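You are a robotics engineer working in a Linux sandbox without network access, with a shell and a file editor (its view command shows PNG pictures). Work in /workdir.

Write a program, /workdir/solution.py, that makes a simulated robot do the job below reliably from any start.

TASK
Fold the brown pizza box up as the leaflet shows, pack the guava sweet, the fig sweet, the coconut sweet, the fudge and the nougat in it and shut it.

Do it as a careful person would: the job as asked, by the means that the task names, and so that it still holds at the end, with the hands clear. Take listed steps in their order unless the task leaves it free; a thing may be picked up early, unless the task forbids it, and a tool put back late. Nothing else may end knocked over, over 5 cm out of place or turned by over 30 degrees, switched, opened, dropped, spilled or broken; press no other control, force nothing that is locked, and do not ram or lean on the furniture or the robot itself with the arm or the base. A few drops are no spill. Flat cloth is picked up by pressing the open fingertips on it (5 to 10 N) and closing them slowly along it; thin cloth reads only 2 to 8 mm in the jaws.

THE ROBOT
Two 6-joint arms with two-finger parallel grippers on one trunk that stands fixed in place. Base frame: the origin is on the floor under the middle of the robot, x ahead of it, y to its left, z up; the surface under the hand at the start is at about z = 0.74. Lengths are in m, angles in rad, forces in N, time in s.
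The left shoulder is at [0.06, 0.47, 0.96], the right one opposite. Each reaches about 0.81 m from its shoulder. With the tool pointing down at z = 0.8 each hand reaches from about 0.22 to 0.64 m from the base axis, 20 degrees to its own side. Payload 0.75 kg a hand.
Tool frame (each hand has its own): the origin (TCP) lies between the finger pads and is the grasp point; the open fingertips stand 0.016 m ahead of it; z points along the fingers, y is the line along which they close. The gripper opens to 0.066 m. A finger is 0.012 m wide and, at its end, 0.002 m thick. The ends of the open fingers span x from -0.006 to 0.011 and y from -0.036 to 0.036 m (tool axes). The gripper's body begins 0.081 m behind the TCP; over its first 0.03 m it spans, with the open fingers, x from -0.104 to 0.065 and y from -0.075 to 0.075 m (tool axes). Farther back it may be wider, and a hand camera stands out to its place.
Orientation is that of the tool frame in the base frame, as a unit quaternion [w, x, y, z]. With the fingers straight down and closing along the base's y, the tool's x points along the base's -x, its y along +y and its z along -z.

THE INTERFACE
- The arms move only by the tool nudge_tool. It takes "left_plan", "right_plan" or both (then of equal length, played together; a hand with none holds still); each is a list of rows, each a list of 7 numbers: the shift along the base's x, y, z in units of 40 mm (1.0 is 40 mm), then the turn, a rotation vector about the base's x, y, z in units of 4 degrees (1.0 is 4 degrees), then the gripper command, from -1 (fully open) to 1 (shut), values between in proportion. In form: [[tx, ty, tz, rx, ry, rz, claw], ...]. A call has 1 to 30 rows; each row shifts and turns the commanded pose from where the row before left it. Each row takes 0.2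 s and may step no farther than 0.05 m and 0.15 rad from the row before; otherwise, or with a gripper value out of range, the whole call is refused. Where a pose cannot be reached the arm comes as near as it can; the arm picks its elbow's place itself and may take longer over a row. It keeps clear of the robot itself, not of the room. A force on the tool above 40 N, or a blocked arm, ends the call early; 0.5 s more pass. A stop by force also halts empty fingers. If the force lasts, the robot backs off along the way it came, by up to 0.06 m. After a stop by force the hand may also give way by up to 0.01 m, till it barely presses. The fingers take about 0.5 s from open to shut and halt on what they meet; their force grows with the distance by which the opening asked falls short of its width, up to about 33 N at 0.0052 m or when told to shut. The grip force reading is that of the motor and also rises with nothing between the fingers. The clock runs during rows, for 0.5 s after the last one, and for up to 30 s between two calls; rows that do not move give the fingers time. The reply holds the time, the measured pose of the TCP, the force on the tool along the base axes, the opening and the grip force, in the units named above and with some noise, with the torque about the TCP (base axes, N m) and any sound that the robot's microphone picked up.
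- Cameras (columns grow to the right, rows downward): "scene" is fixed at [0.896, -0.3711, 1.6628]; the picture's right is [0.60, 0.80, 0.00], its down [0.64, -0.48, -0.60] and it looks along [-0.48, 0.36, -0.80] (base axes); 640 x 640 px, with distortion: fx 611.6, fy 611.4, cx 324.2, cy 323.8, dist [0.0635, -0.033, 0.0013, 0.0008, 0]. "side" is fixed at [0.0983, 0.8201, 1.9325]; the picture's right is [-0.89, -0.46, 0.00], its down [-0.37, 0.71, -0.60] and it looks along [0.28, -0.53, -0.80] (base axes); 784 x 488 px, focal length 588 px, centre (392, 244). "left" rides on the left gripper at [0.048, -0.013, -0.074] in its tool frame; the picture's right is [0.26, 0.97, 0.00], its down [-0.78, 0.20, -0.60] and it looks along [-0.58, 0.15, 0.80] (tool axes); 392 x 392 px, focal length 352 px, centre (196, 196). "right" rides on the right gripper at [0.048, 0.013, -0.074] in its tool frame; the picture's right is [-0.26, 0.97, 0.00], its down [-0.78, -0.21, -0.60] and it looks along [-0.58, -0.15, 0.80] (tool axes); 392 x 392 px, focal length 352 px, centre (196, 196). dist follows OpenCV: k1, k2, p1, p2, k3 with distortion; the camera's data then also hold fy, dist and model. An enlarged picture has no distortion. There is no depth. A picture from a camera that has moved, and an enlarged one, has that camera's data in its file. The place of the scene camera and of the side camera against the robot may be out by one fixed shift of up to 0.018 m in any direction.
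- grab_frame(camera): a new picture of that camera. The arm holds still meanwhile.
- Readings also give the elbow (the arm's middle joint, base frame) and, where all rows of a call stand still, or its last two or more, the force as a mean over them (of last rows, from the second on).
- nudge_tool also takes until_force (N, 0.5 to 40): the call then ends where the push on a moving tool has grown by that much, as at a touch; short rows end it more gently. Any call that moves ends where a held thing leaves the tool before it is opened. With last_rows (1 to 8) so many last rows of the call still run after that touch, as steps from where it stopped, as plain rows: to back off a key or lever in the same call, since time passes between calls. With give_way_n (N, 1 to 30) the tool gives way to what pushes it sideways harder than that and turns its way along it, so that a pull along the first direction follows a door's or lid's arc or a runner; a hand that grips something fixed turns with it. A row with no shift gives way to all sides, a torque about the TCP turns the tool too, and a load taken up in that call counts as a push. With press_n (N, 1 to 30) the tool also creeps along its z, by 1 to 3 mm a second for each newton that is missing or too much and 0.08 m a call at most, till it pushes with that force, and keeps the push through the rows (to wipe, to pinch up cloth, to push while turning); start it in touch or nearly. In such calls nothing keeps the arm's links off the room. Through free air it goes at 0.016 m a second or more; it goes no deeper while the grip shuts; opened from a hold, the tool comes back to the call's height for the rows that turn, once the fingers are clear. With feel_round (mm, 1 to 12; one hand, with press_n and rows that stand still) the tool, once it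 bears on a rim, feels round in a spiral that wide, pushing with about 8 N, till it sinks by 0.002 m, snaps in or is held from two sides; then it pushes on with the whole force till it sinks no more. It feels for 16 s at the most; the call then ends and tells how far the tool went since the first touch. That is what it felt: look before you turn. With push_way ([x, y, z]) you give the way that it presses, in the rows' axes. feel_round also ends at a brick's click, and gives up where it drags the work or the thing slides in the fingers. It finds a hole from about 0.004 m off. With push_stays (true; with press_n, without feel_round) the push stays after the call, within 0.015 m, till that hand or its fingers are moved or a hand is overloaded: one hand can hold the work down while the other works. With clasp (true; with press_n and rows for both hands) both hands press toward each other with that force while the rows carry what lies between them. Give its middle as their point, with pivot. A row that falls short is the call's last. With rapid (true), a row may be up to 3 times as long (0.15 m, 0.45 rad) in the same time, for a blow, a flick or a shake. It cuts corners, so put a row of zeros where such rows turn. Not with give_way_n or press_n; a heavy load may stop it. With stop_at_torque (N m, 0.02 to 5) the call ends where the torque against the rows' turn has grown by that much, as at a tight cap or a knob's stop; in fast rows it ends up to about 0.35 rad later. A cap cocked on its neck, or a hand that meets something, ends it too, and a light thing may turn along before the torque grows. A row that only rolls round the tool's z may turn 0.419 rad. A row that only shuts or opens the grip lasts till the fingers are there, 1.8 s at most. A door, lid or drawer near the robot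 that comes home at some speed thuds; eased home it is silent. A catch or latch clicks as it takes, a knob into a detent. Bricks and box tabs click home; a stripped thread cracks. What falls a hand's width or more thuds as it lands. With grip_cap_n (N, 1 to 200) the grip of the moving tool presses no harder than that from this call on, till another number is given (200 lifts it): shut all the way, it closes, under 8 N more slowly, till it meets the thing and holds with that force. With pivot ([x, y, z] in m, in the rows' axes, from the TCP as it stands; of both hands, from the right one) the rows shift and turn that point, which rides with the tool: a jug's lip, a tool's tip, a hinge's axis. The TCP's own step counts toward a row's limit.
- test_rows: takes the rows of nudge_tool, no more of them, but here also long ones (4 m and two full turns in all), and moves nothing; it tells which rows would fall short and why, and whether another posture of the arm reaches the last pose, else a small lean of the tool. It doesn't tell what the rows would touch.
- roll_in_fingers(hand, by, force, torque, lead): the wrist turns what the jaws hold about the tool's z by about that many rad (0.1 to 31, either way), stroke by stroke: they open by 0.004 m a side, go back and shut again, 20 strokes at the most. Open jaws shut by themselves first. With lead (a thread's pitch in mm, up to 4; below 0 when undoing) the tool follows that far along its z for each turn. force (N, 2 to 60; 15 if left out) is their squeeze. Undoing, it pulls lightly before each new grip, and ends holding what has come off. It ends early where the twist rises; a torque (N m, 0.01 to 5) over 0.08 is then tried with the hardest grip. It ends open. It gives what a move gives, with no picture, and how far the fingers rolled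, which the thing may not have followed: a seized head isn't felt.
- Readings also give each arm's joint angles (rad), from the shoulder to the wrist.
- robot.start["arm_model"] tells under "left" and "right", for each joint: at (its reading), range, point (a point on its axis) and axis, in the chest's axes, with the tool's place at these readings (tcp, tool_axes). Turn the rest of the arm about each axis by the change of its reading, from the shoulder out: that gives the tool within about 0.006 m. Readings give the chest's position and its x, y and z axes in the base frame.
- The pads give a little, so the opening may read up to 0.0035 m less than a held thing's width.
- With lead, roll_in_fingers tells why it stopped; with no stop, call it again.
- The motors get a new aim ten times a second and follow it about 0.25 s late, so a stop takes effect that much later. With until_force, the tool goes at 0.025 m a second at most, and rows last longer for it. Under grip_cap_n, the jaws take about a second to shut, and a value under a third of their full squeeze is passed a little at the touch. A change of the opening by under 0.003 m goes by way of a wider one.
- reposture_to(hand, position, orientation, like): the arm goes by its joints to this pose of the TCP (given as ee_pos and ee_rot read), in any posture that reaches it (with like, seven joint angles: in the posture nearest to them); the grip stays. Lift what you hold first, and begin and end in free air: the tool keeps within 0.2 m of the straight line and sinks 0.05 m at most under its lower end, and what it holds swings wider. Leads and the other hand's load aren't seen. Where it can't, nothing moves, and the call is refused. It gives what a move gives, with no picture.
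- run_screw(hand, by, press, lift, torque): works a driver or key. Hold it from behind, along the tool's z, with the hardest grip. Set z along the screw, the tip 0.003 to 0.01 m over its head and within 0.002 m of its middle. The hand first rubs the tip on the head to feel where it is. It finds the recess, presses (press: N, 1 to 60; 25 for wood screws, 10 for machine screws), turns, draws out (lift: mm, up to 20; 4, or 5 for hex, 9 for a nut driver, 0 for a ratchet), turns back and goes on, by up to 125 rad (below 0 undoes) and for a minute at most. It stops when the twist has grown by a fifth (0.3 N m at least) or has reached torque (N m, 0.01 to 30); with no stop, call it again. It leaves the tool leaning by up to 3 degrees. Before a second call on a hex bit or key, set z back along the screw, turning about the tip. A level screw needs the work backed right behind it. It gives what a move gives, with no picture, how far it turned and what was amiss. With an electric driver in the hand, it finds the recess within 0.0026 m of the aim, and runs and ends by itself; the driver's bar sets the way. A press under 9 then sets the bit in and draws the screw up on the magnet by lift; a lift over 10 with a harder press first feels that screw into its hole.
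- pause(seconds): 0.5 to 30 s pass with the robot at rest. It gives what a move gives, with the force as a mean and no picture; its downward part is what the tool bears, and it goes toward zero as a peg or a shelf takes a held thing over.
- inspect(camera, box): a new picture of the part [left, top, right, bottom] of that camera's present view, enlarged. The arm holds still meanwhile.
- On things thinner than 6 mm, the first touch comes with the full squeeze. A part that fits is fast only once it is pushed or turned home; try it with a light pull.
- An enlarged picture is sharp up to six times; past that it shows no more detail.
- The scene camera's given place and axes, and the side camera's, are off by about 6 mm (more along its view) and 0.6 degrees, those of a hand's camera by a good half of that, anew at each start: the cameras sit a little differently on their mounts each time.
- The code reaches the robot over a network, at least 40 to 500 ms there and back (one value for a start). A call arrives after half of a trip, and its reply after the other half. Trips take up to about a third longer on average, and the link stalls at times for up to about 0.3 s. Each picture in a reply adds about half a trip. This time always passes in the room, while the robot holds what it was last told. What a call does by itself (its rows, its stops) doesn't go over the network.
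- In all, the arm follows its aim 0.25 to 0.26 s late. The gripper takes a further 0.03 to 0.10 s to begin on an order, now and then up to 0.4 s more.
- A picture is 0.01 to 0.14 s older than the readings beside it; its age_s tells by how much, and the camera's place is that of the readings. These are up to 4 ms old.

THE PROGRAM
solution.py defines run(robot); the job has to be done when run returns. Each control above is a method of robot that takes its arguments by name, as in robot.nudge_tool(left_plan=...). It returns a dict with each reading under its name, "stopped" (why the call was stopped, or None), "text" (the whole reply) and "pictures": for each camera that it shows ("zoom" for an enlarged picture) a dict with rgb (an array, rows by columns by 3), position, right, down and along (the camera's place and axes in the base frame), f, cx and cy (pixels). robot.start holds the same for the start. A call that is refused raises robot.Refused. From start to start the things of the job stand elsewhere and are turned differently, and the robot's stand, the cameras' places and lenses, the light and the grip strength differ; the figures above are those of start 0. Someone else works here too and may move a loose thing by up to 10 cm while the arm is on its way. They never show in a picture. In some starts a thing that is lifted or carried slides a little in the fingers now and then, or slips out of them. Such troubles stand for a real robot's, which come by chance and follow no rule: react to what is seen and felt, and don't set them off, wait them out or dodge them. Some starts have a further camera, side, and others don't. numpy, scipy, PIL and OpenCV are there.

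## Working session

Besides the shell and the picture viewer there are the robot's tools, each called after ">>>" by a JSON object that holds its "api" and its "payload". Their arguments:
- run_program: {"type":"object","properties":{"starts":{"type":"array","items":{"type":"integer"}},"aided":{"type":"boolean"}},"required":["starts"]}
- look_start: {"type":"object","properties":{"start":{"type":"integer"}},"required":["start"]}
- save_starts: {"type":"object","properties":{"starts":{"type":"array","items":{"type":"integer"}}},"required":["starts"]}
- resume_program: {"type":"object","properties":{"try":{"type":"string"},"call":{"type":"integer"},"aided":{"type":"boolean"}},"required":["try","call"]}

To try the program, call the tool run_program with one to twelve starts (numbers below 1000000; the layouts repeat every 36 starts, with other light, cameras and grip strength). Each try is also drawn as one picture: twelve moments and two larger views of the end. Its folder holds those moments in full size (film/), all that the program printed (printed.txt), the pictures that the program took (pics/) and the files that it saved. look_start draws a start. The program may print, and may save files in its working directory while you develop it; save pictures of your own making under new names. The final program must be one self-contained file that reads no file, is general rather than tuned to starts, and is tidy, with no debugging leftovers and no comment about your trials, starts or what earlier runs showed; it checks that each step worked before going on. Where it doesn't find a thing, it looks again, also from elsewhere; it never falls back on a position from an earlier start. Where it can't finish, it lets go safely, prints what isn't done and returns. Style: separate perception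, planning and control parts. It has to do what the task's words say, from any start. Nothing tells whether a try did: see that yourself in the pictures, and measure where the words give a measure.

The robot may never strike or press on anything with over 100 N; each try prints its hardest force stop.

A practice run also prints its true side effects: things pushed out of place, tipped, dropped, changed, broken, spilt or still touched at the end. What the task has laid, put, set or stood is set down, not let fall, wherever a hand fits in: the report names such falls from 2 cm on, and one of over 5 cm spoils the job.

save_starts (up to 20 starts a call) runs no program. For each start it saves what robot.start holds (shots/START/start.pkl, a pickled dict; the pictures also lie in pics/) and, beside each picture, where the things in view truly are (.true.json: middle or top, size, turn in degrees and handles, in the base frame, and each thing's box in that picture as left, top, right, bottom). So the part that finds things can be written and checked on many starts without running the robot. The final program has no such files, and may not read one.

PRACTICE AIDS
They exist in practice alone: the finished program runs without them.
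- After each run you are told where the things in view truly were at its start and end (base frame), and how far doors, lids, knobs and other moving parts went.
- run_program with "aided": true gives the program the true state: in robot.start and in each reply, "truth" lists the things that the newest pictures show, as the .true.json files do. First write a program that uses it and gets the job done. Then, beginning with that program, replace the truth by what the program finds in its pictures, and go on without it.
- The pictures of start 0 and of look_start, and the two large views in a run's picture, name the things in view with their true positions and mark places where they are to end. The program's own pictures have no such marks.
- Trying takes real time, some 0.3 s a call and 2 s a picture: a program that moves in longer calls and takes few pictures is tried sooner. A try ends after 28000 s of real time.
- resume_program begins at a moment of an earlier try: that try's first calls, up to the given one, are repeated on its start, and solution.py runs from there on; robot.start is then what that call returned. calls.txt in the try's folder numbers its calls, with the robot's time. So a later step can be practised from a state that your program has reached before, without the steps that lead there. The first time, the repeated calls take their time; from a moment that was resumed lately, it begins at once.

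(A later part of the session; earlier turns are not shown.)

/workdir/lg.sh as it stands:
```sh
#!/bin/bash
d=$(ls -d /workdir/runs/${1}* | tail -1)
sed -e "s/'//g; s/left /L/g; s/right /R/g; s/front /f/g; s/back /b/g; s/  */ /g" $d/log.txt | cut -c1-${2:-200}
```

>>> {"api": "resume_program", "payload": {"try": "040_start53", "call": 176, "aided": true}}

```text
start 53: the program ran to its end; ended at 788 s after 181 calls; force stops 1, the hardest at 40 N; side effects: none; picture: runs/042_start53/film.png
truly, at the start (base frame, m): brown pizza box middle [0.432, 0.068, 0.741], turned -179.0 degrees; guava sweet middle [0.323, 0.336, 0.753], turned -68.0 degrees; brown pizza box inside top [0.432, 0.066, 0.743], turned -179.0 degrees; fig sweet middle [0.67, 0.281, 0.754], turned 24.0 degrees; coconut sweet middle [0.441, 0.438, 0.751], turned 33.0 degrees; fudge middle [0.42, -0.486, 0.752], turned 167.0 degrees; nougat middle [0.561, -0.375, 0.752], turned -139.0 degrees; brown pizza box inner wall middle [0.428, 0.243, 0.741], turned to 0.0 degrees (shut 90.0, open 0.0); brown pizza box wall top middle [0.429, 0.216, 0.741], turned to -0.0 degrees (shut 90.0, open 0.0); brown pizza box front wall middle [0.429, 0.189, 0.741], turned to -0.0 degrees (shut 90.0, open 0.0); brown pizza box left front ear middle [0.545, 0.192, 0.741], turned to -0.0 degrees (shut 90.0, open 0.0); brown pizza box right front ear middle [0.314, 0.188, 0.741], turned to -0.0 degrees (shut 90.0, open 0.0); brown pizza box right back ear middle [0.319, -0.055, 0.741], turned to 0.0 degrees (shut 90.0, open 0.0); brown pizza box right lid wing middle [0.331, -0.174, 0.741], turned to 0.0 degrees (shut 90.0, open 0.0); brown pizza box back wall middle [0.434, -0.053, 0.741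], turned to -0.0 degrees (shut 90.0, open 0.0); brown pizza box lid middle [0.437, -0.168, 0.741], turned to 0.0 degrees (shut 90.0, open 0.0)
truly, at the end (base frame, m): brown pizza box middle [0.394, -0.008, 0.741], turned -179.0 degrees; guava sweet middle [0.323, 0.336, 0.753], turned -68.0 degrees; brown pizza box inside top [0.394, -0.01, 0.743], turned -179.0 degrees; fig sweet middle [0.67, 0.281, 0.754], turned 24.0 degrees; coconut sweet middle [0.441, 0.438, 0.751], turned 33.0 degrees; fudge middle [0.42, -0.486, 0.752], turned 167.0 degrees; nougat middle [0.561, -0.375, 0.752], turned -139.0 degrees; brown pizza box inner wall middle [0.393, 0.101, 0.798], turned to 76.0 degrees (shut 90.0, open 0.0); brown pizza box wall top middle [0.392, 0.12, 0.782], turned to 20.6 degrees (shut 90.0, open 0.0); brown pizza box lid middle [0.397, -0.244, 0.742], turned to -0.1 degrees (shut 90.0, open 0.0); brown pizza box front wall middle [0.393, 0.104, 0.76], turned to 50.6 degrees (shut 90.0, open 0.0); brown pizza box right front ear middle [0.329, 0.086, 0.767], turned to 87.3 degrees (shut 90.0, open 0.0); brown pizza box lid flap middle [0.398, -0.355, 0.742], turned to 0.3 degrees (shut 90.0, open 0.0); brown pizza box right lid wing middle [0.291, -0.249, 0.742], turned to 0.3 degrees (shut 90.0, open 0.0); brown pizza box left front ear middle [0.455, 0.087, 0.766], turned to 88.4 degrees (shut 90.0, open 0.0); brown pizza box left lid wing middle [0.502, -0.246, 0.742], turned to 0.3 degrees (shut 90.0, open 0.0)
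truly, parts that move: brown pizza box inner wall turns from 90 (shut) to 0 (open) degrees: 0 at the start, 0 to 131.9 on the way, 76 at the end; brown pizza box wall top turns from 90 (shut) to 0 (open) degrees: -0 at the start, -0.4 to 60.8 on the way, 20.6 at the end; brown pizza box front wall turns from 90 (shut) to 0 (open) degrees: -0 at the start, -0.2 to 91.5 on the way, 50.6 at the end; brown pizza box left front ear turns from 90 (shut) to 0 (open) degrees: -0 at the start, -0 to 112.8 on the way, 88.4 at the end; brown pizza box right front ear turns from 90 (shut) to 0 (open) degrees: -0 at the start, -0 to 155.6 on the way, 87.3 at the end; brown pizza box right back ear turns from 90 (shut) to 0 (open) degrees: 0 at the start, 0 to 89.1 on the way, 88.9 at the end; brown pizza box right lid wing turns from 90 (shut) to 0 (open) degrees: 0 at the start, 0 to 0.4 on the way, 0.3 at the end; brown pizza box back wall turns from 90 (shut) to 0 (open) degrees: -0 at the start, -0 to 1 on the way, 0.2 at the end
```

```bash
cd /workdir; ./lg.sh 042 110
```

```text
RESUME 040_start53 176
 181 0/1/-0/92/87 d [1.1 1.8] g65.7 f0 [ -0.5 -133.5 3.4] [ -0. -199.1 0.3] F [-1. 1. 25.]
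 182 -0/1/0/92/87 d [-0. -1.1] g57.4 f8 [ -1.2 -141.7 2.8] [ -0.4 -199.1 0.3] F [ 2. -4. 32.]
 183 -0/2/1/92/87 d [-0. -1.1] g57.4 f9 [ -1. -141.2 2.6] [ -0.1 -198.6 2.6] F [ 5. -12. 27.]
 roll F30 push 24
 184 -0/13/28/92/87 d [-0. -1.1] g52.8 f12 [ -1.1 -143.3 2.9] [ -0.3 -188.4 30.4] F [ 7. -16. 31.]
 185 -0/0/8/92/87 d [-0.7 5.9] g57.4 f0 [ -2.1 -134.1 22.9] [ -2. -183.6 51.9] F [-5. 6. -3.]
 186 -0/0/8/92/87 d [-0.7 5.9] g66.1 f0 [ -2. -132.1 49.4] [ -2.1 -198.1 45.8] F [-2. 1. -1.]
 look IW 8(8)
 look IW 6(8)
 196 36/1/24/92/87 d [ 0.1 -2.1] g0.0 f25 [ -0.1 -166.4 47.1] [ -0.1 -166.4 47.1] F [-1. 1. 4.]
 197 36/1/24/92/87 d [ 0.1 -2.1] g32.3 f0 [ -0.2 -175.5 30.3] [ -0.4 -201. 10.5] F [-3. 1. -2.]
 STOP #199 row 6 (Lhand): the force on the tool passed its limit at 40 N (the rea
 199 91/60/44/91/87 d [ 0.1 -2.1] g32.7 f1 [ -7.6 -66.9 46. ] [ -7.8 -99.4 42.4] F [-2. 2. 7.]
 SETBACK #199 t448 stopped in row 6 (Lhand): the force on the tool passed i [fold_front, g, roll_front, persis
 ov #205 t457 at 395,-5,182 err 0,2,1 sh0.61 FW 50(51) WT 35(32) IW 18(24)
 ov #208 t462 at 395,-5,182 err 0,1,1 sh0.61 LS 90(91)
 213 91/87 d [-0.1 5.3] g48.3 f0 [-70.4 -40. 42. ] [-118.7 -40. 42.1] F [ 6. -6. -1.]
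 216 87/87 d [-0.1 5.3] g29.6 f0 [-79.9 -41.2 39.4] [-109.5 -41.3 39.4] F [ 0. -1. -1.]
 217 87/87 d [-0.1 5.3] g29.6 f0 [-78. -42.4 78.3] [-107.6 -42.5 78.3] F [ 1. -1. -4.]
 ov #220 t487 at 395,-5,182 err 1,0,1 sh0.63 LS 86(87)
MARK True Lside 220
 ov #223 t490 at 395,-5,182 err 1,1,1 sh0.60 RS 84(87)
MARK True Rside 223
 229 76/9/103/87/92 d [-6.9 0.8] g41.0 f33 [ -4.4 -65.9 21.8] [ -3.3 -106.9 21.7] F [ 14. -19. 25.]
 230 75/8/104/87/91 d [-6.9 0.8] g41.0 f32 [ -4.4 -66.1 22.3] [ -3.5 -107.1 21.3] F [-3. 7. 10.]
 231 75/8/104/87/91 d [-6.9 0.8] g41.0 f32 [ -4.4 -66.4 22.3] [ -3.5 -107.4 21.3] F [-4. 7. 5.]
 232 51/20/59/92/87 d [-6.9 0.8] g66.1 f0 [ 0. -104.3 114.1] [ -0.1 -160.4 79.1] F [-5. 4. -4.]
 rolled 51/20/59
 ov #235 t524 at 397,-7,181 err -0,1,1 sh0.57 FW 51(51) WT 54(20) IW 20(59)
 ov #238 t528 at 397,-7,181 err -0,0,1 sh0.69 LS 91(92)
 244 92/87 d [-1.2 5.8] g47.9 f0 [-70.3 -40.2 41.1] [-118.2 -40.3 41.2] F [-7. 6. -0.]
 245 88/87 d [-1.2 5.8] g30.0 f0 [-79.6 -39.6 41.8] [-109.6 -39.6 42. ] F [-2. 3. -0.]
 246 88/87 d [-1.2 5.8] g30.0 f0 [-77.1 -41.3 75.4] [-107.1 -41.4 75.4] F [ 0. -1. -3.]
 ov #249 t550 at 397,-7,181 err -0,1,1 sh0.65 LS 87(88)
MARK True Lside 249
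 ov #252 t554 at 397,-7,181 err -0,1,1 sh0.67 RS 84(87)
MARK True Rside 252
 258 86/44/103/88/89 d [-3.9 1.5] g32.3 f1 [ 3.1 -66.6 3.4] [ 3.3 -98.9 3.5] F [ 5. -6. 2.]
 259 90/30/131/88/89 d [-3.9 1.5] g20.1 f31 [ 3.9 -76.8 1.4] [ 4. -96.9 1.3] F [-10. 18. -4.]
 260 90/32/128/88/89 d [-2.9 1.5] g30.8 f3 [ 4.3 -75.5 2.5] [ 4.2 -106.3 2.6] F [ -2. 7. -11.]
 261 48/23/65/90/87 d [-2.9 1.5] g65.7 f0 [ -0.5 -104.4 114.2] [ -0.5 -160.2 79.4] F [-6. 4. -4.]
 rolled 48/23/65
 ov #264 t588 at 397,-6,181 err -0,1,1 sh0.60 FW 49(48) WT 55(23) IW 35(65)
 ov #267 t591 at 397,-7,181 err -0,1,1 sh0.61 LS 89(90)
 273 90/87 d [0. 5.6] g47.9 f0 [-70. -40.4 39.5] [-117.9 -40.2 39.4] F [ 6. -5. -1.]
 274 86/87 d [0. 5.6] g30.4 f0 [-80. -38.7 41.4] [-110.4 -38.7 41.3] F [ 1. -1. -1.]
 275 86/87 d [0. 5.6] g30.4 f0 [-79.5 -39.5 79.5] [-109.9 -39.4 79.5] F [ 0. 0. -3.]
 ov #278 t614 at 396,-6,181 err -0,1,1 sh0.62 LS 85(86)
MARK True Lside 278
 ov #281 t618 at 397,-7,181 err -0,1,1 sh0.62 RS 85(87)
MARK True Rside 281
 287 86/37/107/86/89 d [-0.6 -1.9] g32.3 f2 [ -0.8 -70.1 2.1] [ -0.8 -102.4 2.5] F [ 4. -9. 4.]
 288 90/29/131/86/89 d [ 0.4 -3. ] g20.1 f33 [ 1.1 -81.3 1.3] [ 1.1 -101.4 1.3] F [-10. 13. -3.]
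 289 88/32/119/86/89 d [ 2.3 -4. ] g30.8 f3 [ 3.2 -76.2 4.1] [ 3.2 -107. 4.2] F [-0. 5. -7.]
 290 52/26/75/89/87 d [ 2.3 -4. ] g65.7 f0 [ 0.3 -102.1 116. ] [ -0. -157.8 81. ] F [-5. 4. -3.]
 rolled 52/26/75
 ov #293 t652 at 395,-6,181 err -0,-0,0 sh0.54 FW 52(52) WT 52(26) IW 63(75)
 ov #296 t658 at 396,-5,181 err 0,0,0 sh0.56 LS 88(89)
MARK True Lside 296
 ov #299 t661 at 396,-6,181 err 0,-0,0 sh0.55 RS 85(87)
MARK True Rside 299
 SETBACK #302 t670 the box is not where it was [fold_front, g, roll_front]
 ov #308 t677 at 396,-6,181 err 0,1,1 sh0.58 FW 52(51) WT 55(26) IW 35(75)
 ov #311 t681 at 396,-6,181 err 0,1,1 sh0.59 LS 88(89)
MARK True Lside 311
 ov #314 t684 at 396,-5,181 err 0,1,1 sh0.59 RS 84(87)
MARK True Rside 314
 320 87/37/110/89/89 d [-3. 0.5] g31.9 f1 [ 2.4 -68. 2.1] [ 2.3 -99.9 2.3] F [ 6. -5. 2.]
 321 90/29/132/89/89 d [-3. 0.5] g20.1 f32 [ 3.1 -78. 1.3] [ 3. -98.1 1.3] F [-8. 16. -3.]
 322 90/31/129/89/90 d [-2. -0.5] g31.2 f3 [ 4.5 -77.4 2.6] [ 4.3 -108.6 2.8] F [ -2. 7. -11.]
 323 48/22/67/90/87 d [-2. -0.5] g65.4 f0 [ 0.5 -105.3 115.2] [ 0.4 -160.8 80.6] F [-5. 4. -3.]
 rolled 48/22/67
 ov #326 t719 at 394,-5,181 err 0,1,0 sh0.58 FW 49(48) WT 55(22) IW 35(67)
 ov #329 t722 at 394,-5,181 err 0,1,0 sh0.61 LS 89(90)
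 335 90/87 d [-0. 4.4] g48.3 f0 [-72.2 -38.6 39.7] [-120.5 -38.6 39.9] F [-4. 5. -1.]
 338 87/87 d [-0. 4.4] g30.4 f0 [-80. -41.3 38. ] [-110.4 -41.3 38.1] F [ 1. -0. -1.]
 339 87/87 d [-0. 4.4] g30.4 f0 [-81.7 -39. 82.1] [-112.1 -39.1 82.2] F [-3. 3. -3.]
 ov #342 t748 at 394,-5,181 err 0,0,0 sh0.62 LS 86(87)
MARK True Lside 342
 ov #345 t752 at 394,-5,181 err 0,1,0 sh0.62 RS 84(87)
MARK True Rside 345
 351 78/12/97/87/87 d [ 0.3 -1.2] g38.0 f18 [ -1. -68.4 3. ] [ -1. -106.4 3.8] F [ 5. -10. 3.]
 352 69/14/103/87/87 d [ 0.3 -1.2] g37.2 f31 [ -0.6 -76.3 1.4] [ -0.6 -113.5 1.6] F [-9. 12. -7.]
 353 68/14/104/87/87 d [ 1.3 -2.2] g37.2 f30 [ 0.5 -77.2 3.6] [ 0.6 -114.4 4. ] F [ -1. 3. -11.]
 354 51/21/76/89/87 d [ 1.3 -2.2] g65.7 f0 [ -0.3 -105.4 116.6] [ -0.8 -161.1 81.8] F [-5. 4. -4.]
 rolled 51/21/76
 ov #357 t787 at 393,-5,181 err -0,1,0 sh0.57 FW 51(51) WT 56(21) IW 36(76)
CRASH Unfinished(the fwall did not stay in place) [(main, 2264), (main, 2318), (g, 2221), (perform, 1684)]
```

```bash
cd /workdir; ls; wc -l src/*.py; cat S.sh mk.sh
```

```text
S.sh
allfake.sh
an1.pkl
an1.py
an2.py
an3.py
an4.py
an5.pkl
an5.py
an6.py
cal30.pkl
cal_005_start21.pkl
cal_005_start30.pkl
devutil.py
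exp
fake.py
flatfit.py
kin.py
layouts.pkl
lg.sh
lib.py
mk.sh
pics
runs
shots
solution.py
src
start0
t1.py
t2.py
t3.py
t4.py
t5.py
t6.py
t7.py
tile.py
v
vis.py
   109 src/a_base.py
   139 src/b_box.py
   466 src/c_vision.py
   393 src/d_plan.py
   321 src/d_steps.py
   213 src/e_control.py
   499 src/f_job.py
    11 src/g_main.py
  2151 total
S="src/a_base.py src/b_box.py src/c_vision.py src/d_plan.py src/d_steps.py src/e_control.py src/f_job.py"; D="$S exp/dev.py exp/watch.py"
#!/bin/bash
cat "$@" > /workdir/solution.py; python3 -c "import ast;ast.parse(open('/workdir/solution.py').read())"; date
```

```bash
cd /workdir; cat src/a_base.py src/b_box.py
```

```text
import re
from collections import namedtuple

import numpy as np
import cv2
from scipy import ndimage, optimize
from scipy.spatial.transform import Rotation

MM = 0.001
DEG = np.pi / 180
UP = np.array([0.0, 0.0, 1.0])


def unit(v):
    v = np.asarray(v, float)
    return v / np.linalg.norm(v)


def turn(w):
    """Rotation matrix of a rotation vector."""
    return cv2.Rodrigues(np.asarray(w, float).reshape(3))[0]


def turn_of(R):
    """Rotation vector of a rotation matrix."""
    return Rotation.from_matrix(R).as_rotvec()


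def cross(a, b):
    return np.array([a[1] * b[2] - a[2] * b[1], a[2] * b[0] - a[0] * b[2], a[0] * b[1] - a[1] * b[0]])


def tool_frame(z, y):
    """Tool axes with the fingers along z, closing as nearly along y as they can."""
    z = unit(z)
    y = unit(np.asarray(y, float) - z * (z @ np.asarray(y, float)))
    return np.stack([cross(y, z), y, z], 1)


def from_quat(q):
    return Rotation.from_quat([q[1], q[2], q[3], q[0]]).as_matrix()


def to_quat(R):
    x, y, z, w = Rotation.from_matrix(R).as_quat()
    return [float(w), float(x), float(y), float(z)]


JOINTS = [0, 1, 3, 4, 5, 6]


class Kinematics:
    """The six moving joints of one arm."""

    def __init__(self, model, chest):
        self.at = np.array(model['at'], float)[JOINTS]
        self.limits = np.array(model['range'], float)[JOINTS]
        self.points = np.array(model['point'], float)[JOINTS] + chest
        axes = np.array(model['axis'], float)[JOINTS]
        self.axes = axes / np.linalg.norm(axes, axis=1)[:, None]
        self.tcp = np.array(model['tcp'], float) + chest
        self.tool = Rotation.from_matrix(np.array(model['tool_axes'], float).T).as_matrix()

    def chain(self, q):
        """TCP, tool axes, and a point and the direction of each joint axis."""
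        R, t = np.eye(3), np.zeros(3)
        points, axes = np.empty((6, 3)), np.empty((6, 3))
        for i in range(6):
            points[i], axes[i] = R @ self.points[i] + t, R @ self.axes[i]
            R = R @ turn(self.axes[i] * (q[i] - self.at[i]))
            t = points[i] - R @ self.points[i]
        return R @ self.tcp + t, R @ self.tool, points, axes

    def pose(self, q):
        return self.chain(q)[:2]

    def solve(self, p, R, q):
        """Joint angles near q for a pose, and by how much they miss it."""
        q = np.array(q, float)
        for _ in range(40):
            p0, R0, points, axes = self.chain(q)
            error = np.r_[p - p0, 0.2 * turn_of(R @ R0.T)]
            if error @ error < 1e-11:
                break
            J = np.r_[np.cross(axes, p0 - points).T, 0.2 * axes.T]
            step = np.linalg.solve(J.T @ J + 2e-6 * np.eye(6), J.T @ error)
            q += step * min(1.0, 0.4 / np.abs(step).max())
            q = np.clip(q, self.limits[:, 0], self.limits[:, 1])
        return q, float(np.linalg.norm(error))

    def reach(self, p, R):
        """The joint angles for a pose with the elbow up and the wrist not flipped, and by how much they miss it."""
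        wrist = p - R[:, 2] * 0.2 - self.points[0]
        q = self.at * [0, 1, 1, 0, 1, 0] + [np.arctan2(wrist[1], wrist[0]) * self.axes[0, 2], 0, 0, 0, 0, 0]
        _, level, _, axes = self.chain(q)
        across = R[:, 1] - axes[5] * (R[:, 1] @ axes[5])
        q[5] = np.arctan2(cross(level[:, 1], across) @ axes[5], level[:, 1] @ across)
        q, miss = self.solve(p, R, q)
        if q[4] < 0:
            q[3:] = q[3] - np.pi * np.sign(q[3]), -q[4], q[5] - np.pi * np.sign(q[5])
        return q, miss

    def weight_torques(self, q):
        """Torques of the arm's own weight about its joints, roughly."""
        p, R, points, axes = self.chain(q)
        masses = ((1, 0.8, (points[1] + points[2]) / 2), (2, 1.0, (points[2] + points[4]) / 2),
                  (5, 1.0, 0.45 * points[4] + 0.55 * p))
        return np.array([sum(-9.8 * m * cross(c - points[j], UP) @ axes[j] for last, m, c in masses if last >= j)
                         for j in range(6)])


# ---------------------------------------------------------------- the box

CARD = 3 * MM
SIDES = {'left': -1, 'right': 1}


def mirrored(half):
    return half + [(-x, y) for x, y in reversed(half)]


def cut_blank():
    """The panels of the flat blank in mm: parent, a point of the crease, the way out from it, outline.

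    The origin is the middle of the floor, y points to the lid."""
    panels = {
        'floor': (None, (0, 0), (0, 0), mirrored([(91.5, -96.5), (91.5, 96.5)])),
        'front wall': ('floor', (0, -96.5), (0, -1), mirrored([(91.5, -96.5), (93, -98), (93, -144.5)])),
        'wall top': ('front wall', (0, -144.5), (0, -1), mirrored([(89.5, -144.5), (89.1, -151.5)])),
        'inner wall': ('wall top', (0, -151.5), (0, -1), mirrored(
            [(89.1, -151.5), (86.5, -196.5), (69, -196.5), (67, -199.5), (34, -199.5), (32, -196.5)])),
        'back wall': ('floor', (0, 96.5), (0, 1), mirrored([(91.5, 96.5), (91.5, 144.5)])),
        'lid': ('back wall', (0, 144.5), (0, 1), mirrored([(87.5, 144.5), (87.5, 327.5)])),
        'lid flap': ('lid', (0, 327.5), (0, 1), mirrored([(81, 327.5), (70, 367)])),
    }
    for name, s in SIDES.items():
        def on_side(outline):
            return [(s * x, y) for x, y in outline]
        wall = name + ' side'
        panels[wall] = ('floor', (s * 91.5, 0), (s, 0), on_side([(91.5, -93), (139.5, -93), (139.5, 93), (91.5, 93)]))
        panels[name + ' front ear'] = (wall, (s * 116, -93), (0, -1), on_side(
            [(94.6, -93), (94.6, -152.3), (127.7, -152.3), (137.8, -132), (137.8, -93)]))
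        panels[name + ' back ear'] = (wall, (s * 116, 93), (0, 1), on_side(
            [(94.6, 93), (94.6, 147.5), (127.5, 147.5), (137.7, 128.5), (137.7, 93)]))
        panels[name + ' lid wing'] = ('lid', (s * 87.5, 240), (s, 0), on_side(
            [(87.5, 149.2), (96, 150.7), (103.8, 156.3), (111.7, 165.3), (119.5, 177.3), (127.2, 193.5), (127.2, 303.8),
             (87.5, 320)]))
    return panels


PANELS = cut_blank()
NAMES = list(PANELS)
SLOTS = [[(s * 32.3, -91.6), (s * 68.5, -91.6), (s * 68.5, -87.4), (s * 32.3, -87.4)] for s in (-1, 1)]


class Sheet:
    """Which panel lies where on the flat blank, and points along the panels' cut edges and creases."""

    CORNER, CELL = np.array([-0.16, -0.22]), 0.4 * MM

    def __init__(self):
        self.map = np.full((1520, 800), 255, np.uint8)
        shapes = [(i, PANELS[name][3], i) for i, name in enumerate(NAMES)] + [(0, slot, 255) for slot in SLOTS]
        for _, outline, label in shapes:
            cells = (np.array(outline) * MM - self.CORNER) / self.CELL
            cv2.fillPoly(self.map, [np.round(cells * 16).astype(np.int32)], label, shift=4)
        rows = []
        for i, outline, _ in shapes:
            corners = np.array(outline) * MM
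            for a, b in zip(corners, np.roll(corners, -1, 0)):
                count = int(np.linalg.norm(b - a) / 0.004)
                along = unit(b - a)
                for point in a + np.outer((np.arange(count) + 0.5) / max(count, 1), b - a):
                    for out in (np.array([along[1], -along[0]]), np.array([-along[1], along[0]])):
                        beyond = self.panel_at(point + out * MM)
                        if self.panel_at(point - out * MM) == i and beyond != i:
                            rows.append([i, i if beyond == 255 else beyond, *point, 0, *out, 0])
        rows = np.array(rows)
        self.owner, self.neighbour = rows[:, :2].T.astype(int)
        self.points, self.outward = rows[:, 2:5], rows[:, 5:8]

    def panel_at(self, xy):
        cell = np.clip(np.nan_to_num((xy - self.CORNER) / self.CELL + 0.5), 0, (799, 1519)).astype(int)
        return self.map[cell[..., 1], cell[..., 0]]


SHEET = Sheet()


class Box:
    """Where the box lies and how far each crease is bent."""

    def __init__(self, x, y, z, yaw):
        self.values = dict(x=x, y=y, z=z, yaw=yaw, **dict.fromkeys(NAMES[1:], 0.0))

    def __getitem__(self, name):
        return self.values[name]

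    def changed(self, values):
        other = Box(0, 0, 0, 0)
        other.values = {**self.values, **values}
        return other

    def way(self, x, y, z):
        """A direction in the box's axes as one in the base frame."""
        return turn(UP * self['yaw']) @ np.array([x, y, z], float)

    def point(self, x, y, z):
        """A place in the box's axes (mm, z above the table) as one in the base frame."""
        return np.array([self['x'], self['y'], self['z']]) + self.way(x, y, z) * MM

    def local(self, p):
        return (p - self.point(0, 0, 0)) @ turn(UP * self['yaw']) / MM

    def frames(self):
        """For each panel the turn and shift that take its place on the flat blank to the base frame."""
        frames = {'floor': (turn(UP * self['yaw']), self.point(0, 0, 0) + UP * CARD / 2)}
        for name in NAMES[1:]:
            parent, crease, out, _ = PANELS[name]
            R, t = frames[parent]
            bend = turn(np.array([out[1], -out[0], 0]) * self[name])
            crease = np.array([*crease, 0]) * MM
            frames[name] = (R @ bend, t + R @ (crease - bend @ crease))
        return np.array([f[0] for f in frames.values()]), np.array([f[1] for f in frames.values()])

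    def place(self, owner, points):
        R, t = self.frames()
        return np.einsum('nij,nj->ni', R[owner], points) + t[owner]

    def sheets(self):
        """The corners of each panel in the base frame."""
        return [np.pad(np.array(PANELS[name][3]) * MM, ((0, 0), (0, 1))) @ R.T + t for name, R, t in zip(NAMES, *self.frames())]

    def distances(self, points):
        """How far these points lie from the card, for those that face a panel."""
        R, t = self.frames()
        local = (points - t[:, None]) @ R
        facing = SHEET.panel_at(local[..., :2]) == np.arange(len(NAMES))[:, None]
        return np.where(facing, np.abs(local[..., 2]) - CARD / 2, np.inf).min(0)

    def hits(self, eye, targets):
        """For each panel and target: where the ray from the eye meets the panel (1 is at the target), or inf."""
        R, t = self.frames()
        start = np.einsum('pij,pi->pj', R, eye - t)
        ways = (targets - eye) @ R
        reach = -start[:, 2:] / np.where(np.abs(ways[..., 2]) < 1e-9, 1e-9, ways[..., 2])
        met = SHEET.panel_at(start[:, None, :2] + reach[..., None] * ways[..., :2]) == np.arange(len(NAMES))[:, None]
        return np.where(met & (reach > 0), reach, np.inf)
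```

```bash
cd /workdir; cat src/d_steps.py
```

```text
class Step:
    """One step of the leaflet: when it is done, which creases it may change, and the poses it needs room for."""

    watch, height = 170, 150

    def choices(self):
        return []

    def to_check_again(self, box):
        """Earlier steps that may be the reason why this one has failed."""
        return []

    def spots(self):
        """The places of the box (mm) that need the table under them."""
        return [(x, y) for x in (-92, 92) for y in (-60, 60)]


class FoldFlap(Step):
    """A side wall, a wing or the lid's flap is lifted and bent over.

    Walls and wings are bent so far that they stay upright. The flap keeps some spring, since that holds the lid shut."""

    def __init__(self, box, name):
        front, rear = hands_for(box)
        self.name, out = name, PANELS[name][2][0]
        if name.endswith('side'):
            far = box.way(out, 0, 0)[0] > 0
            self.hand, self.holder, self.hold, self.lean = front, rear, (-45 * out, 25, 35, 0.0, 20), -20
            self.lift, self.flap = Flap(name, -55 if far else -30), Flap(name, -20)
            self.goal, self.extra, self.dwell, self.least = 150, 3 if far else 6, 28, 80
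        else:
            self.hand, self.holder, self.hold, self.lean = rear, front, (0, 165, -28, 0.0, 18), 20 * abs(out)
            self.lift, self.flap, self.watch = Flap(name, 255 * abs(out)), Flap(name, 280 * abs(out)), 250
            self.goal, self.extra, self.dwell, self.least = (168, 2, 20, 93) if out else (FLAP_GOAL, 0, 4, 48)

    def done(self, box):
        return box[self.name] > self.least * DEG

    def choices(self):
        ears = [name for name in with_children(self.name) if name != self.name]
        return [angles_of(self.name, -2, 112)] + [angles_of(name, -50, 10) for name in ears]

    def path(self, box, angles, rest):
        out = box.way(*self.flap.out, 0)
        return bend_path(box, self.flap, rolled(leaning(box, self.hand, (0, self.lean), self.flap.out), out, -3), angles, rest)

    def poses(self, box):
        pinch = Pinch(box, self.lift, self.hand, -3.3)
        work = [pinch.open(0), pinch.closed(27, 0.055, 0, 0)] + self.path(box, [15, 90, self.goal], 0)
        return [(self.hand, pose) for pose in work] + [(self.holder, holding(box, self.holder, *self.hold))]

    def spots(self):
        return super().spots() + [tuple(self.lift.crease)]


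class TuckEar(Step):
    """An ear of a side wall is swept inwards."""

    def __init__(self, box, side, end):
        self.name, self.wall = f'{side} {end} ear', side + ' side'
        self.hand, self.holder = hands_for(box)[::1 if end == 'front' else -1]
        self.goal, self.hold = (163, (0, 190, 15, 0.04, 18)) if end == 'front' else (168, (0, -120, -15, 0.04, 18))

    def done(self, box):
        return box[self.name] > 72 * DEG

    def choices(self):
        return [angles_of(self.wall, 60, 100), angles_of(self.name, -50, 110)]

    def poses(self, box):
        work = ear_path(box.changed({self.wall: np.pi / 2}), self.name, self.hand, [-58, 20, 90, self.goal], 0)
        return [(self.hand, pose) for pose in work] + [(self.holder, holding(box, self.holder, *self.hold))]


class TrueWall(Step):
    """A side wall is set nearly upright: leaning in, it stops the front wall's strip, and leaning out, it lifts its ear too high."""

    BEST = 86

    def __init__(self, box, side):
        self.hand, self.holder = hands_for(box)
        self.name, self.hold, self.aim, self.tries = side + ' side', (-35 * SIDES[side], 28, 35, 0.0, 20), 87.5, 0

    def done(self, box):
        return self.BEST - 2.5 - self.tries / 2 < box[self.name] / DEG < self.BEST + 2.3 or self.tries > 4

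    def next_aim(self, box):
        """Where the jaws are to set the wall, allowing for their play and for what came of the last try."""
        short = self.BEST - box[self.name] / DEG
        self.aim += np.clip(short, -5, 5) * bool(self.tries)
        self.tries += 1
        return np.clip(self.aim + 1.5 * np.sign(short), 78, 97)

    def choices(self):
        return [angles_of(self.name, 60, 100)]

    def poses(self, box):
        return [(self.hand, wall_pose(box, self.name, self.hand, 88, 48)), (self.holder, holding(box, self.holder, *self.hold))]


class RollFront(Step):
    """The front wall is raised and rolled over the ears until its tabs click into the floor."""

    name, hold, watch = 'front wall', (0, 38, 32, 0.016, 22), 130
    STATES = [(0, 0, 0), (0, 2, 10), (10, 8, 15), (25, 10, 15), (50, 10, 15), (50, 35, 18), (50, 55, 20), (50, 55, 35),
              (50, 52, 63), (48, 30, 66), (48, 4, 76), (90, 85, 95)]

    def __init__(self, box):
        self.hand, self.holder = hands_for(box)
        self.lift, self.presses_left = Flap('wall top', 0, 'inner wall'), 3

    @staticmethod
    def rolled_in(box):
        return box['front wall'] > 78 * DEG and box['wall top'] + box['inner wall'] > 150 * DEG

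    def done(self, box):
        return self.rolled_in(box) and self.presses_left <= 0

    def to_check_again(self, box):
        return [TrueWall(box, side) for side in SIDES if box['front wall'] > 38 * DEG and not self.rolled_in(box)]

    def choices(self):
        return [[dict(zip(FRONT, np.array(state) * DEG)) for state in self.STATES]]

    def poses(self, box):
        work = [Pinch(box, self.lift, self.hand, -3.3).open(0), astride(box, self.hand, -99, 7, 34, 0)]
        return [(self.hand, pose) for pose in work] + [(self.holder, holding(box, self.holder, *self.hold))]


class Pack(Step):
    """The sweets go into five places of the tray that leave room for the fingers and for the lid's wings."""

    name, watch, PLACES = 'packing', 250, [(41, -44), (-41, -44), (0, 4), (41, 52), (-41, 52)]

    def places(self, box, hand):
        return self.PLACES[::1 if hand == hands_for(box)[0] else -1]

    def poses(self, box):
        return [(hand, Pose(box.point(x, y, 10), leaning(box, hand, (0, 0), (0, 1))))
                for hand in hands_for(box) for x, y in self.places(box, hand)[:3]]

    @staticmethod
    def holds(box, sweet):
        corners = box.local(sweet.corners())
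        return (np.abs(corners[:, 0]) < 80).all() and (np.abs(corners[:, 1] - 8) < 82).all() and corners[:, 2].max() < 45


class ShutLid(Step):
    """The back wall and the lid are swung over, with the wings and the flap inside."""

    name, watch, height, AJAR = 'lid', 150, 240, 156

    def __init__(self, box):
        self.holder, self.hand = hands_for(box)

    def done(self, box):
        return lid_angle(box) > 176

    def choices(self):
        return [[lid_state(back, lid) for back in range(0, 91, 5) for lid in range(0, 106, 5) if abs(back - lid) < 45]]

    def ajar_choices(self):
        return [[lid_state(back, total - back) for back in (78, 84, 90) for total in range(144, 167, 2)], angles_of('lid flap', -5, 70, 5)]

    def poses(self, box):
        work = lid_lift_path(box, self.hand, [0, 70]) + lid_swing_path(box, self.hand, [15, 90, self.AJAR])
        return [(self.hand, pose) for pose in work] + [(self.holder, lid_press_pose(lid_at(box, 180), self.holder))]


def leaflet(box):
    """The folding steps in the leaflet's order."""
    sides = sorted(SIDES, key=lambda side: -box.way(SIDES[side], 0, 0)[0])
    return ([FoldFlap(box, side + ' side') for side in sides]
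            + [TuckEar(box, side, end) for end in ('back', 'front') for side in sides]
            + [TrueWall(box, side) for side in sides] + [RollFront(box)]
            + [FoldFlap(box, name) for name in (sides[0] + ' lid wing', sides[1] + ' lid wing', 'lid flap')])


def block(low, high):
    """Points on the faces of a block given in mm."""
    grid = np.stack(np.meshgrid(*(between(a, b, 16) for a, b in zip(low, high)), indexing='ij'), -1).reshape(-1, 3)
    return grid[(np.isclose(grid, low) | np.isclose(grid, high)).any(1)] * MM


HAND_BODY = np.concatenate([block((-30, -75, -100), (30, 75, -81)), block((-104, -21, -135), (-30, 21, -85)),
                            block((43, -25, -93), (65, 25, -71)), block((-30, -30, -220), (30, 30, -100))]) - TIP
PLATFORM = 0.18, 0.833
REACH = 0.592


def hand_points(pose):
    return pose.tip + np.concatenate([HAND_BODY, finger_outline(pose.gap, (-1, 1))[::6]]) @ pose.axes.T


class Room:
    """How much room the hands and the box have: the arms' reach, the robot's platform, the leaflet, the table's edge."""

    def __init__(self, ground, kinematics):
        self.ground, self.kinematics = ground, kinematics

    def from_leaflet(self, points):
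        """The leaflet leans back, so a point has more room the higher it is."""
        return self.ground.at(self.ground.headroom, points - (points[..., 2:] - TABLE) * [0.45, 0, 0]).min(-1)

    def for_hand(self, hand, pose, shifts=np.zeros((1, 3))):
        """What a pose has to spare, in m, for each of these shifts."""
        points = hand_points(pose) + shifts[:, None]
        reach = REACH - np.linalg.norm(pose.tip - pose.axes[:, 2] * WRIST + shifts - SHOULDERS[hand], axis=1)
        platform = np.maximum(points[..., 0] - PLATFORM[0], (points[..., 2] - PLATFORM[1]) * 2).min(1) - 0.006
        return np.min([reach, platform, self.from_leaflet(points) - 0.008], 0)

    def for_step(self, step, box, shifts=np.zeros((1, 3))):
        spots = np.array([box.point(x, y, 0) for x, y in step.spots()]) + shifts[:, None]
        card = self.from_leaflet(np.concatenate(box.sheets()) + shifts[:, None]) - 0.004
        return np.min([self.for_hand(hand, pose, shifts) for hand, pose in step.poses(box)]
                      + [card, self.ground.at(self.ground.room, spots).min(1)], 0)

    def place_for(self, steps, box, margin):
        """Where the box should lie for the first of these steps, and for as many of the next as can be.

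        It is None if the box has this margin to spare as it lies, or nearly as much as it can have."""
        side = 1 if hands_for(box)[0] == 'left' else -1
        square = box.changed(dict(x=0.0, y=0.0, yaw=np.pi * np.round(box['yaw'] / np.pi)))
        shifts = np.array([(x, side * y, 0) for x in np.arange(0.33, 0.45, 0.004) for y in np.arange(-0.01, 0.15, 0.01)])
        spare = self.for_step(steps[0], square, shifts)
        if abs(box['yaw'] - square['yaw']) < 8 * DEG and self.for_step(steps[0], box)[0] > min(margin, spare.max() - 0.006):
            return None
        for step in steps[1:6]:
            both = np.minimum(spare, self.for_step(step, square, shifts))
            if both.max() < 0.005:
                break
            spare = both
        way = np.linalg.norm(shifts - box.point(0, 0, 0) * [1, 1, 0], axis=1)
        x, y, _ = shifts[np.argmax(np.minimum(spare, 0.012) - 0.02 * way)]
        return square.changed(dict(x=x, y=y))

    def drag_spots(self, box, goal):
        """For each hand, where its fingertips press the card to drag the box."""
        def spare(hand, spot):
            poses = [holding(each, hand, *spot, 0.05, 0) for each in (box, goal)]
            return min(min(self.for_hand(hand, pose)[0], self.ground.at(self.ground.room, pose.tip[None])[0] - 0.025, 0.015)
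                       for pose in poses)

        front, rear = hands_for(box)
        rolled_up = box['front wall'] > 80 * DEG
        spots = {front: [(x, -93 if rolled_up else -45, -15) for x in (0, -30, 30)], rear: [(x, y, 15) for y in (190, 165) for x in (0, -45, 45)]}
        return {hand: max(spots[hand], key=lambda spot: spare(hand, spot)) for hand in spots}

    def around(self, hand, pose, box, sweets):
        """What a hand at a sweet has to spare, with the table, the box and these other sweets counted in."""
        points = hand_points(pose)
        platform = np.linalg.norm(np.maximum(points[:len(HAND_BODY), ::2] - PLATFORM, 0), axis=1).min() - 0.028
        return min([self.for_hand(hand, pose)[0], points[:len(HAND_BODY), 2].min() - TABLE - 0.012, platform,
                    box.distances(points[points[:, 2] > TABLE + 0.012]).min()] + [each.distances(points).min() for each in sweets])

    def for_joints(self, hand, pose):
        """Below zero, about in m, where a pose lies beyond a joint's range or straightens the wrist."""
        q, miss = self.kinematics[hand].reach(*pose.tool())
        return min(0.001 - miss, 0.03 * (q[4] - 0.3), 0.03 * (2.9 - abs(q[5])), 0)

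    def grip_for(self, sweet, box, others, failed):
        """The best grip of a sweet: upright and across its width where that has room, and none that has failed."""
        grips = [Grip(hand, across, tilt, flip) for hand in SHOULDERS for across in (1, 0) for tilt in (0, 15, 25, 35, 45, -15, -25, -35)
                 for flip in ((False, True) if tilt == 0 else (False,)) if sweet.size[across] < OPEN - 0.005]

        def worth(grip):
            pose = grip.pose(sweet)
            spare = min(self.around(grip.hand, pose, box, others), self.for_hand(grip.hand, pose.backed(0.05))[0], 0.004)
            own_side = (sweet.foot[1] > 0) == (grip.hand == 'left')
            return ((spare + self.for_joints(grip.hand, pose)) / MM - abs(grip.tilt) / 15 - 0.5 * grip.flip + 2 * own_side
                    - (sweet.size[grip.across] - sweet.size[1]) / (5 * MM) - 8 * failed.count(grip))

        return max(grips, key=worth)

    def parking(self, sweet, grip, box, others):
        """The sweet on a free place of the table, near its hand and clear of wherever the box may be put.

        Fingers that point outwards are turned aside there, so that the wrist stays bent."""
        side, grip = 1 if grip.hand == 'left' else -1, grip._replace(flip=False)
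        least, shoulder = 0.42 if grip.hand == hands_for(box)[0] else 0.45, SHOULDERS[grip.hand]
        aside = (grip.tilt > 0) * 55 * DEG * np.sign(cross(sweet.foot - shoulder, grip.pose(sweet).axes[:, 2])[2])

        def worth(parked):
            apart = min([np.linalg.norm(other.foot - parked.foot) for other in others], default=1) - 0.09
            spare = min(self.around(grip.hand, grip.pose(parked), box, others), apart, np.linalg.norm(parked.foot - shoulder) - 0.33,
                        self.ground.at(self.ground.room, parked.foot[None])[0] - 0.055, 0.01)
            return (spare + self.for_joints(grip.hand, grip.pose(parked)) - 0.02 * np.linalg.norm(parked.foot - sweet.foot)
                    - 0.03 * abs(parked.foot[0] - 0.42))

        return max((sweet.moved([x, side * y, TABLE], aside + (1 - grip.across) * np.pi / 2)
                    for x in np.arange(0.3, 0.58, 0.03) for y in np.arange(least, 0.6, 0.03)), key=worth)


class Grip(namedtuple('Grip', 'hand across tilt flip')):
    """How a hand takes a sweet: across which of its sides, by how much the fingers point away from the shoulder, and
    whether the camera is turned away from it."""

    def pose(self, sweet):
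        along = sweet.axes[:, 1 - self.across]
        along = along * np.sign(along @ (sweet.foot - SHOULDERS[self.hand]))
        axes = tool_frame(along * np.sin(self.tilt * DEG) - UP * np.cos(self.tilt * DEG), cross(UP, along) * (-1 if self.flip else 1))
        return Pose.at(sweet.foot + UP * max(0.007, sweet.size[2] - 0.022), axes, min(sweet.size[self.across] + 0.02, OPEN))

    def lookout(self, sweet):
        """A pose above the sweet from which the camera sees all of it."""
        pose = self.pose(sweet).backed(0.045)
        return pose.but(tip=pose.tip + pose.axes[:, 0] * 0.03 * np.cos(self.tilt * DEG) ** 2 + UP * 0.025, gap=OPEN)


def on_the_way(box, goal, count):
    return [box.changed({name: box[name] + (goal[name] - box[name]) * u for name in ('x', 'y', 'yaw')})
            for u in np.linspace(0, 1, count)]


def in_the_way(sweet, box, goal):
    """Whether the box, or the fingers at its edges, would meet a sweet here or on the way to the goal."""
    ring = np.array([turn(UP * angle)[:, 0] * 0.03 for angle in np.arange(0, 360, 45) * DEG] + [np.zeros(3)])
    points = (sweet.corners()[::2, None] + ring).reshape(-1, 3)
    return any((SHEET.panel_at(each.local(points)[:, :2] * MM) != 255).any() for each in on_the_way(box, goal, 8))
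```

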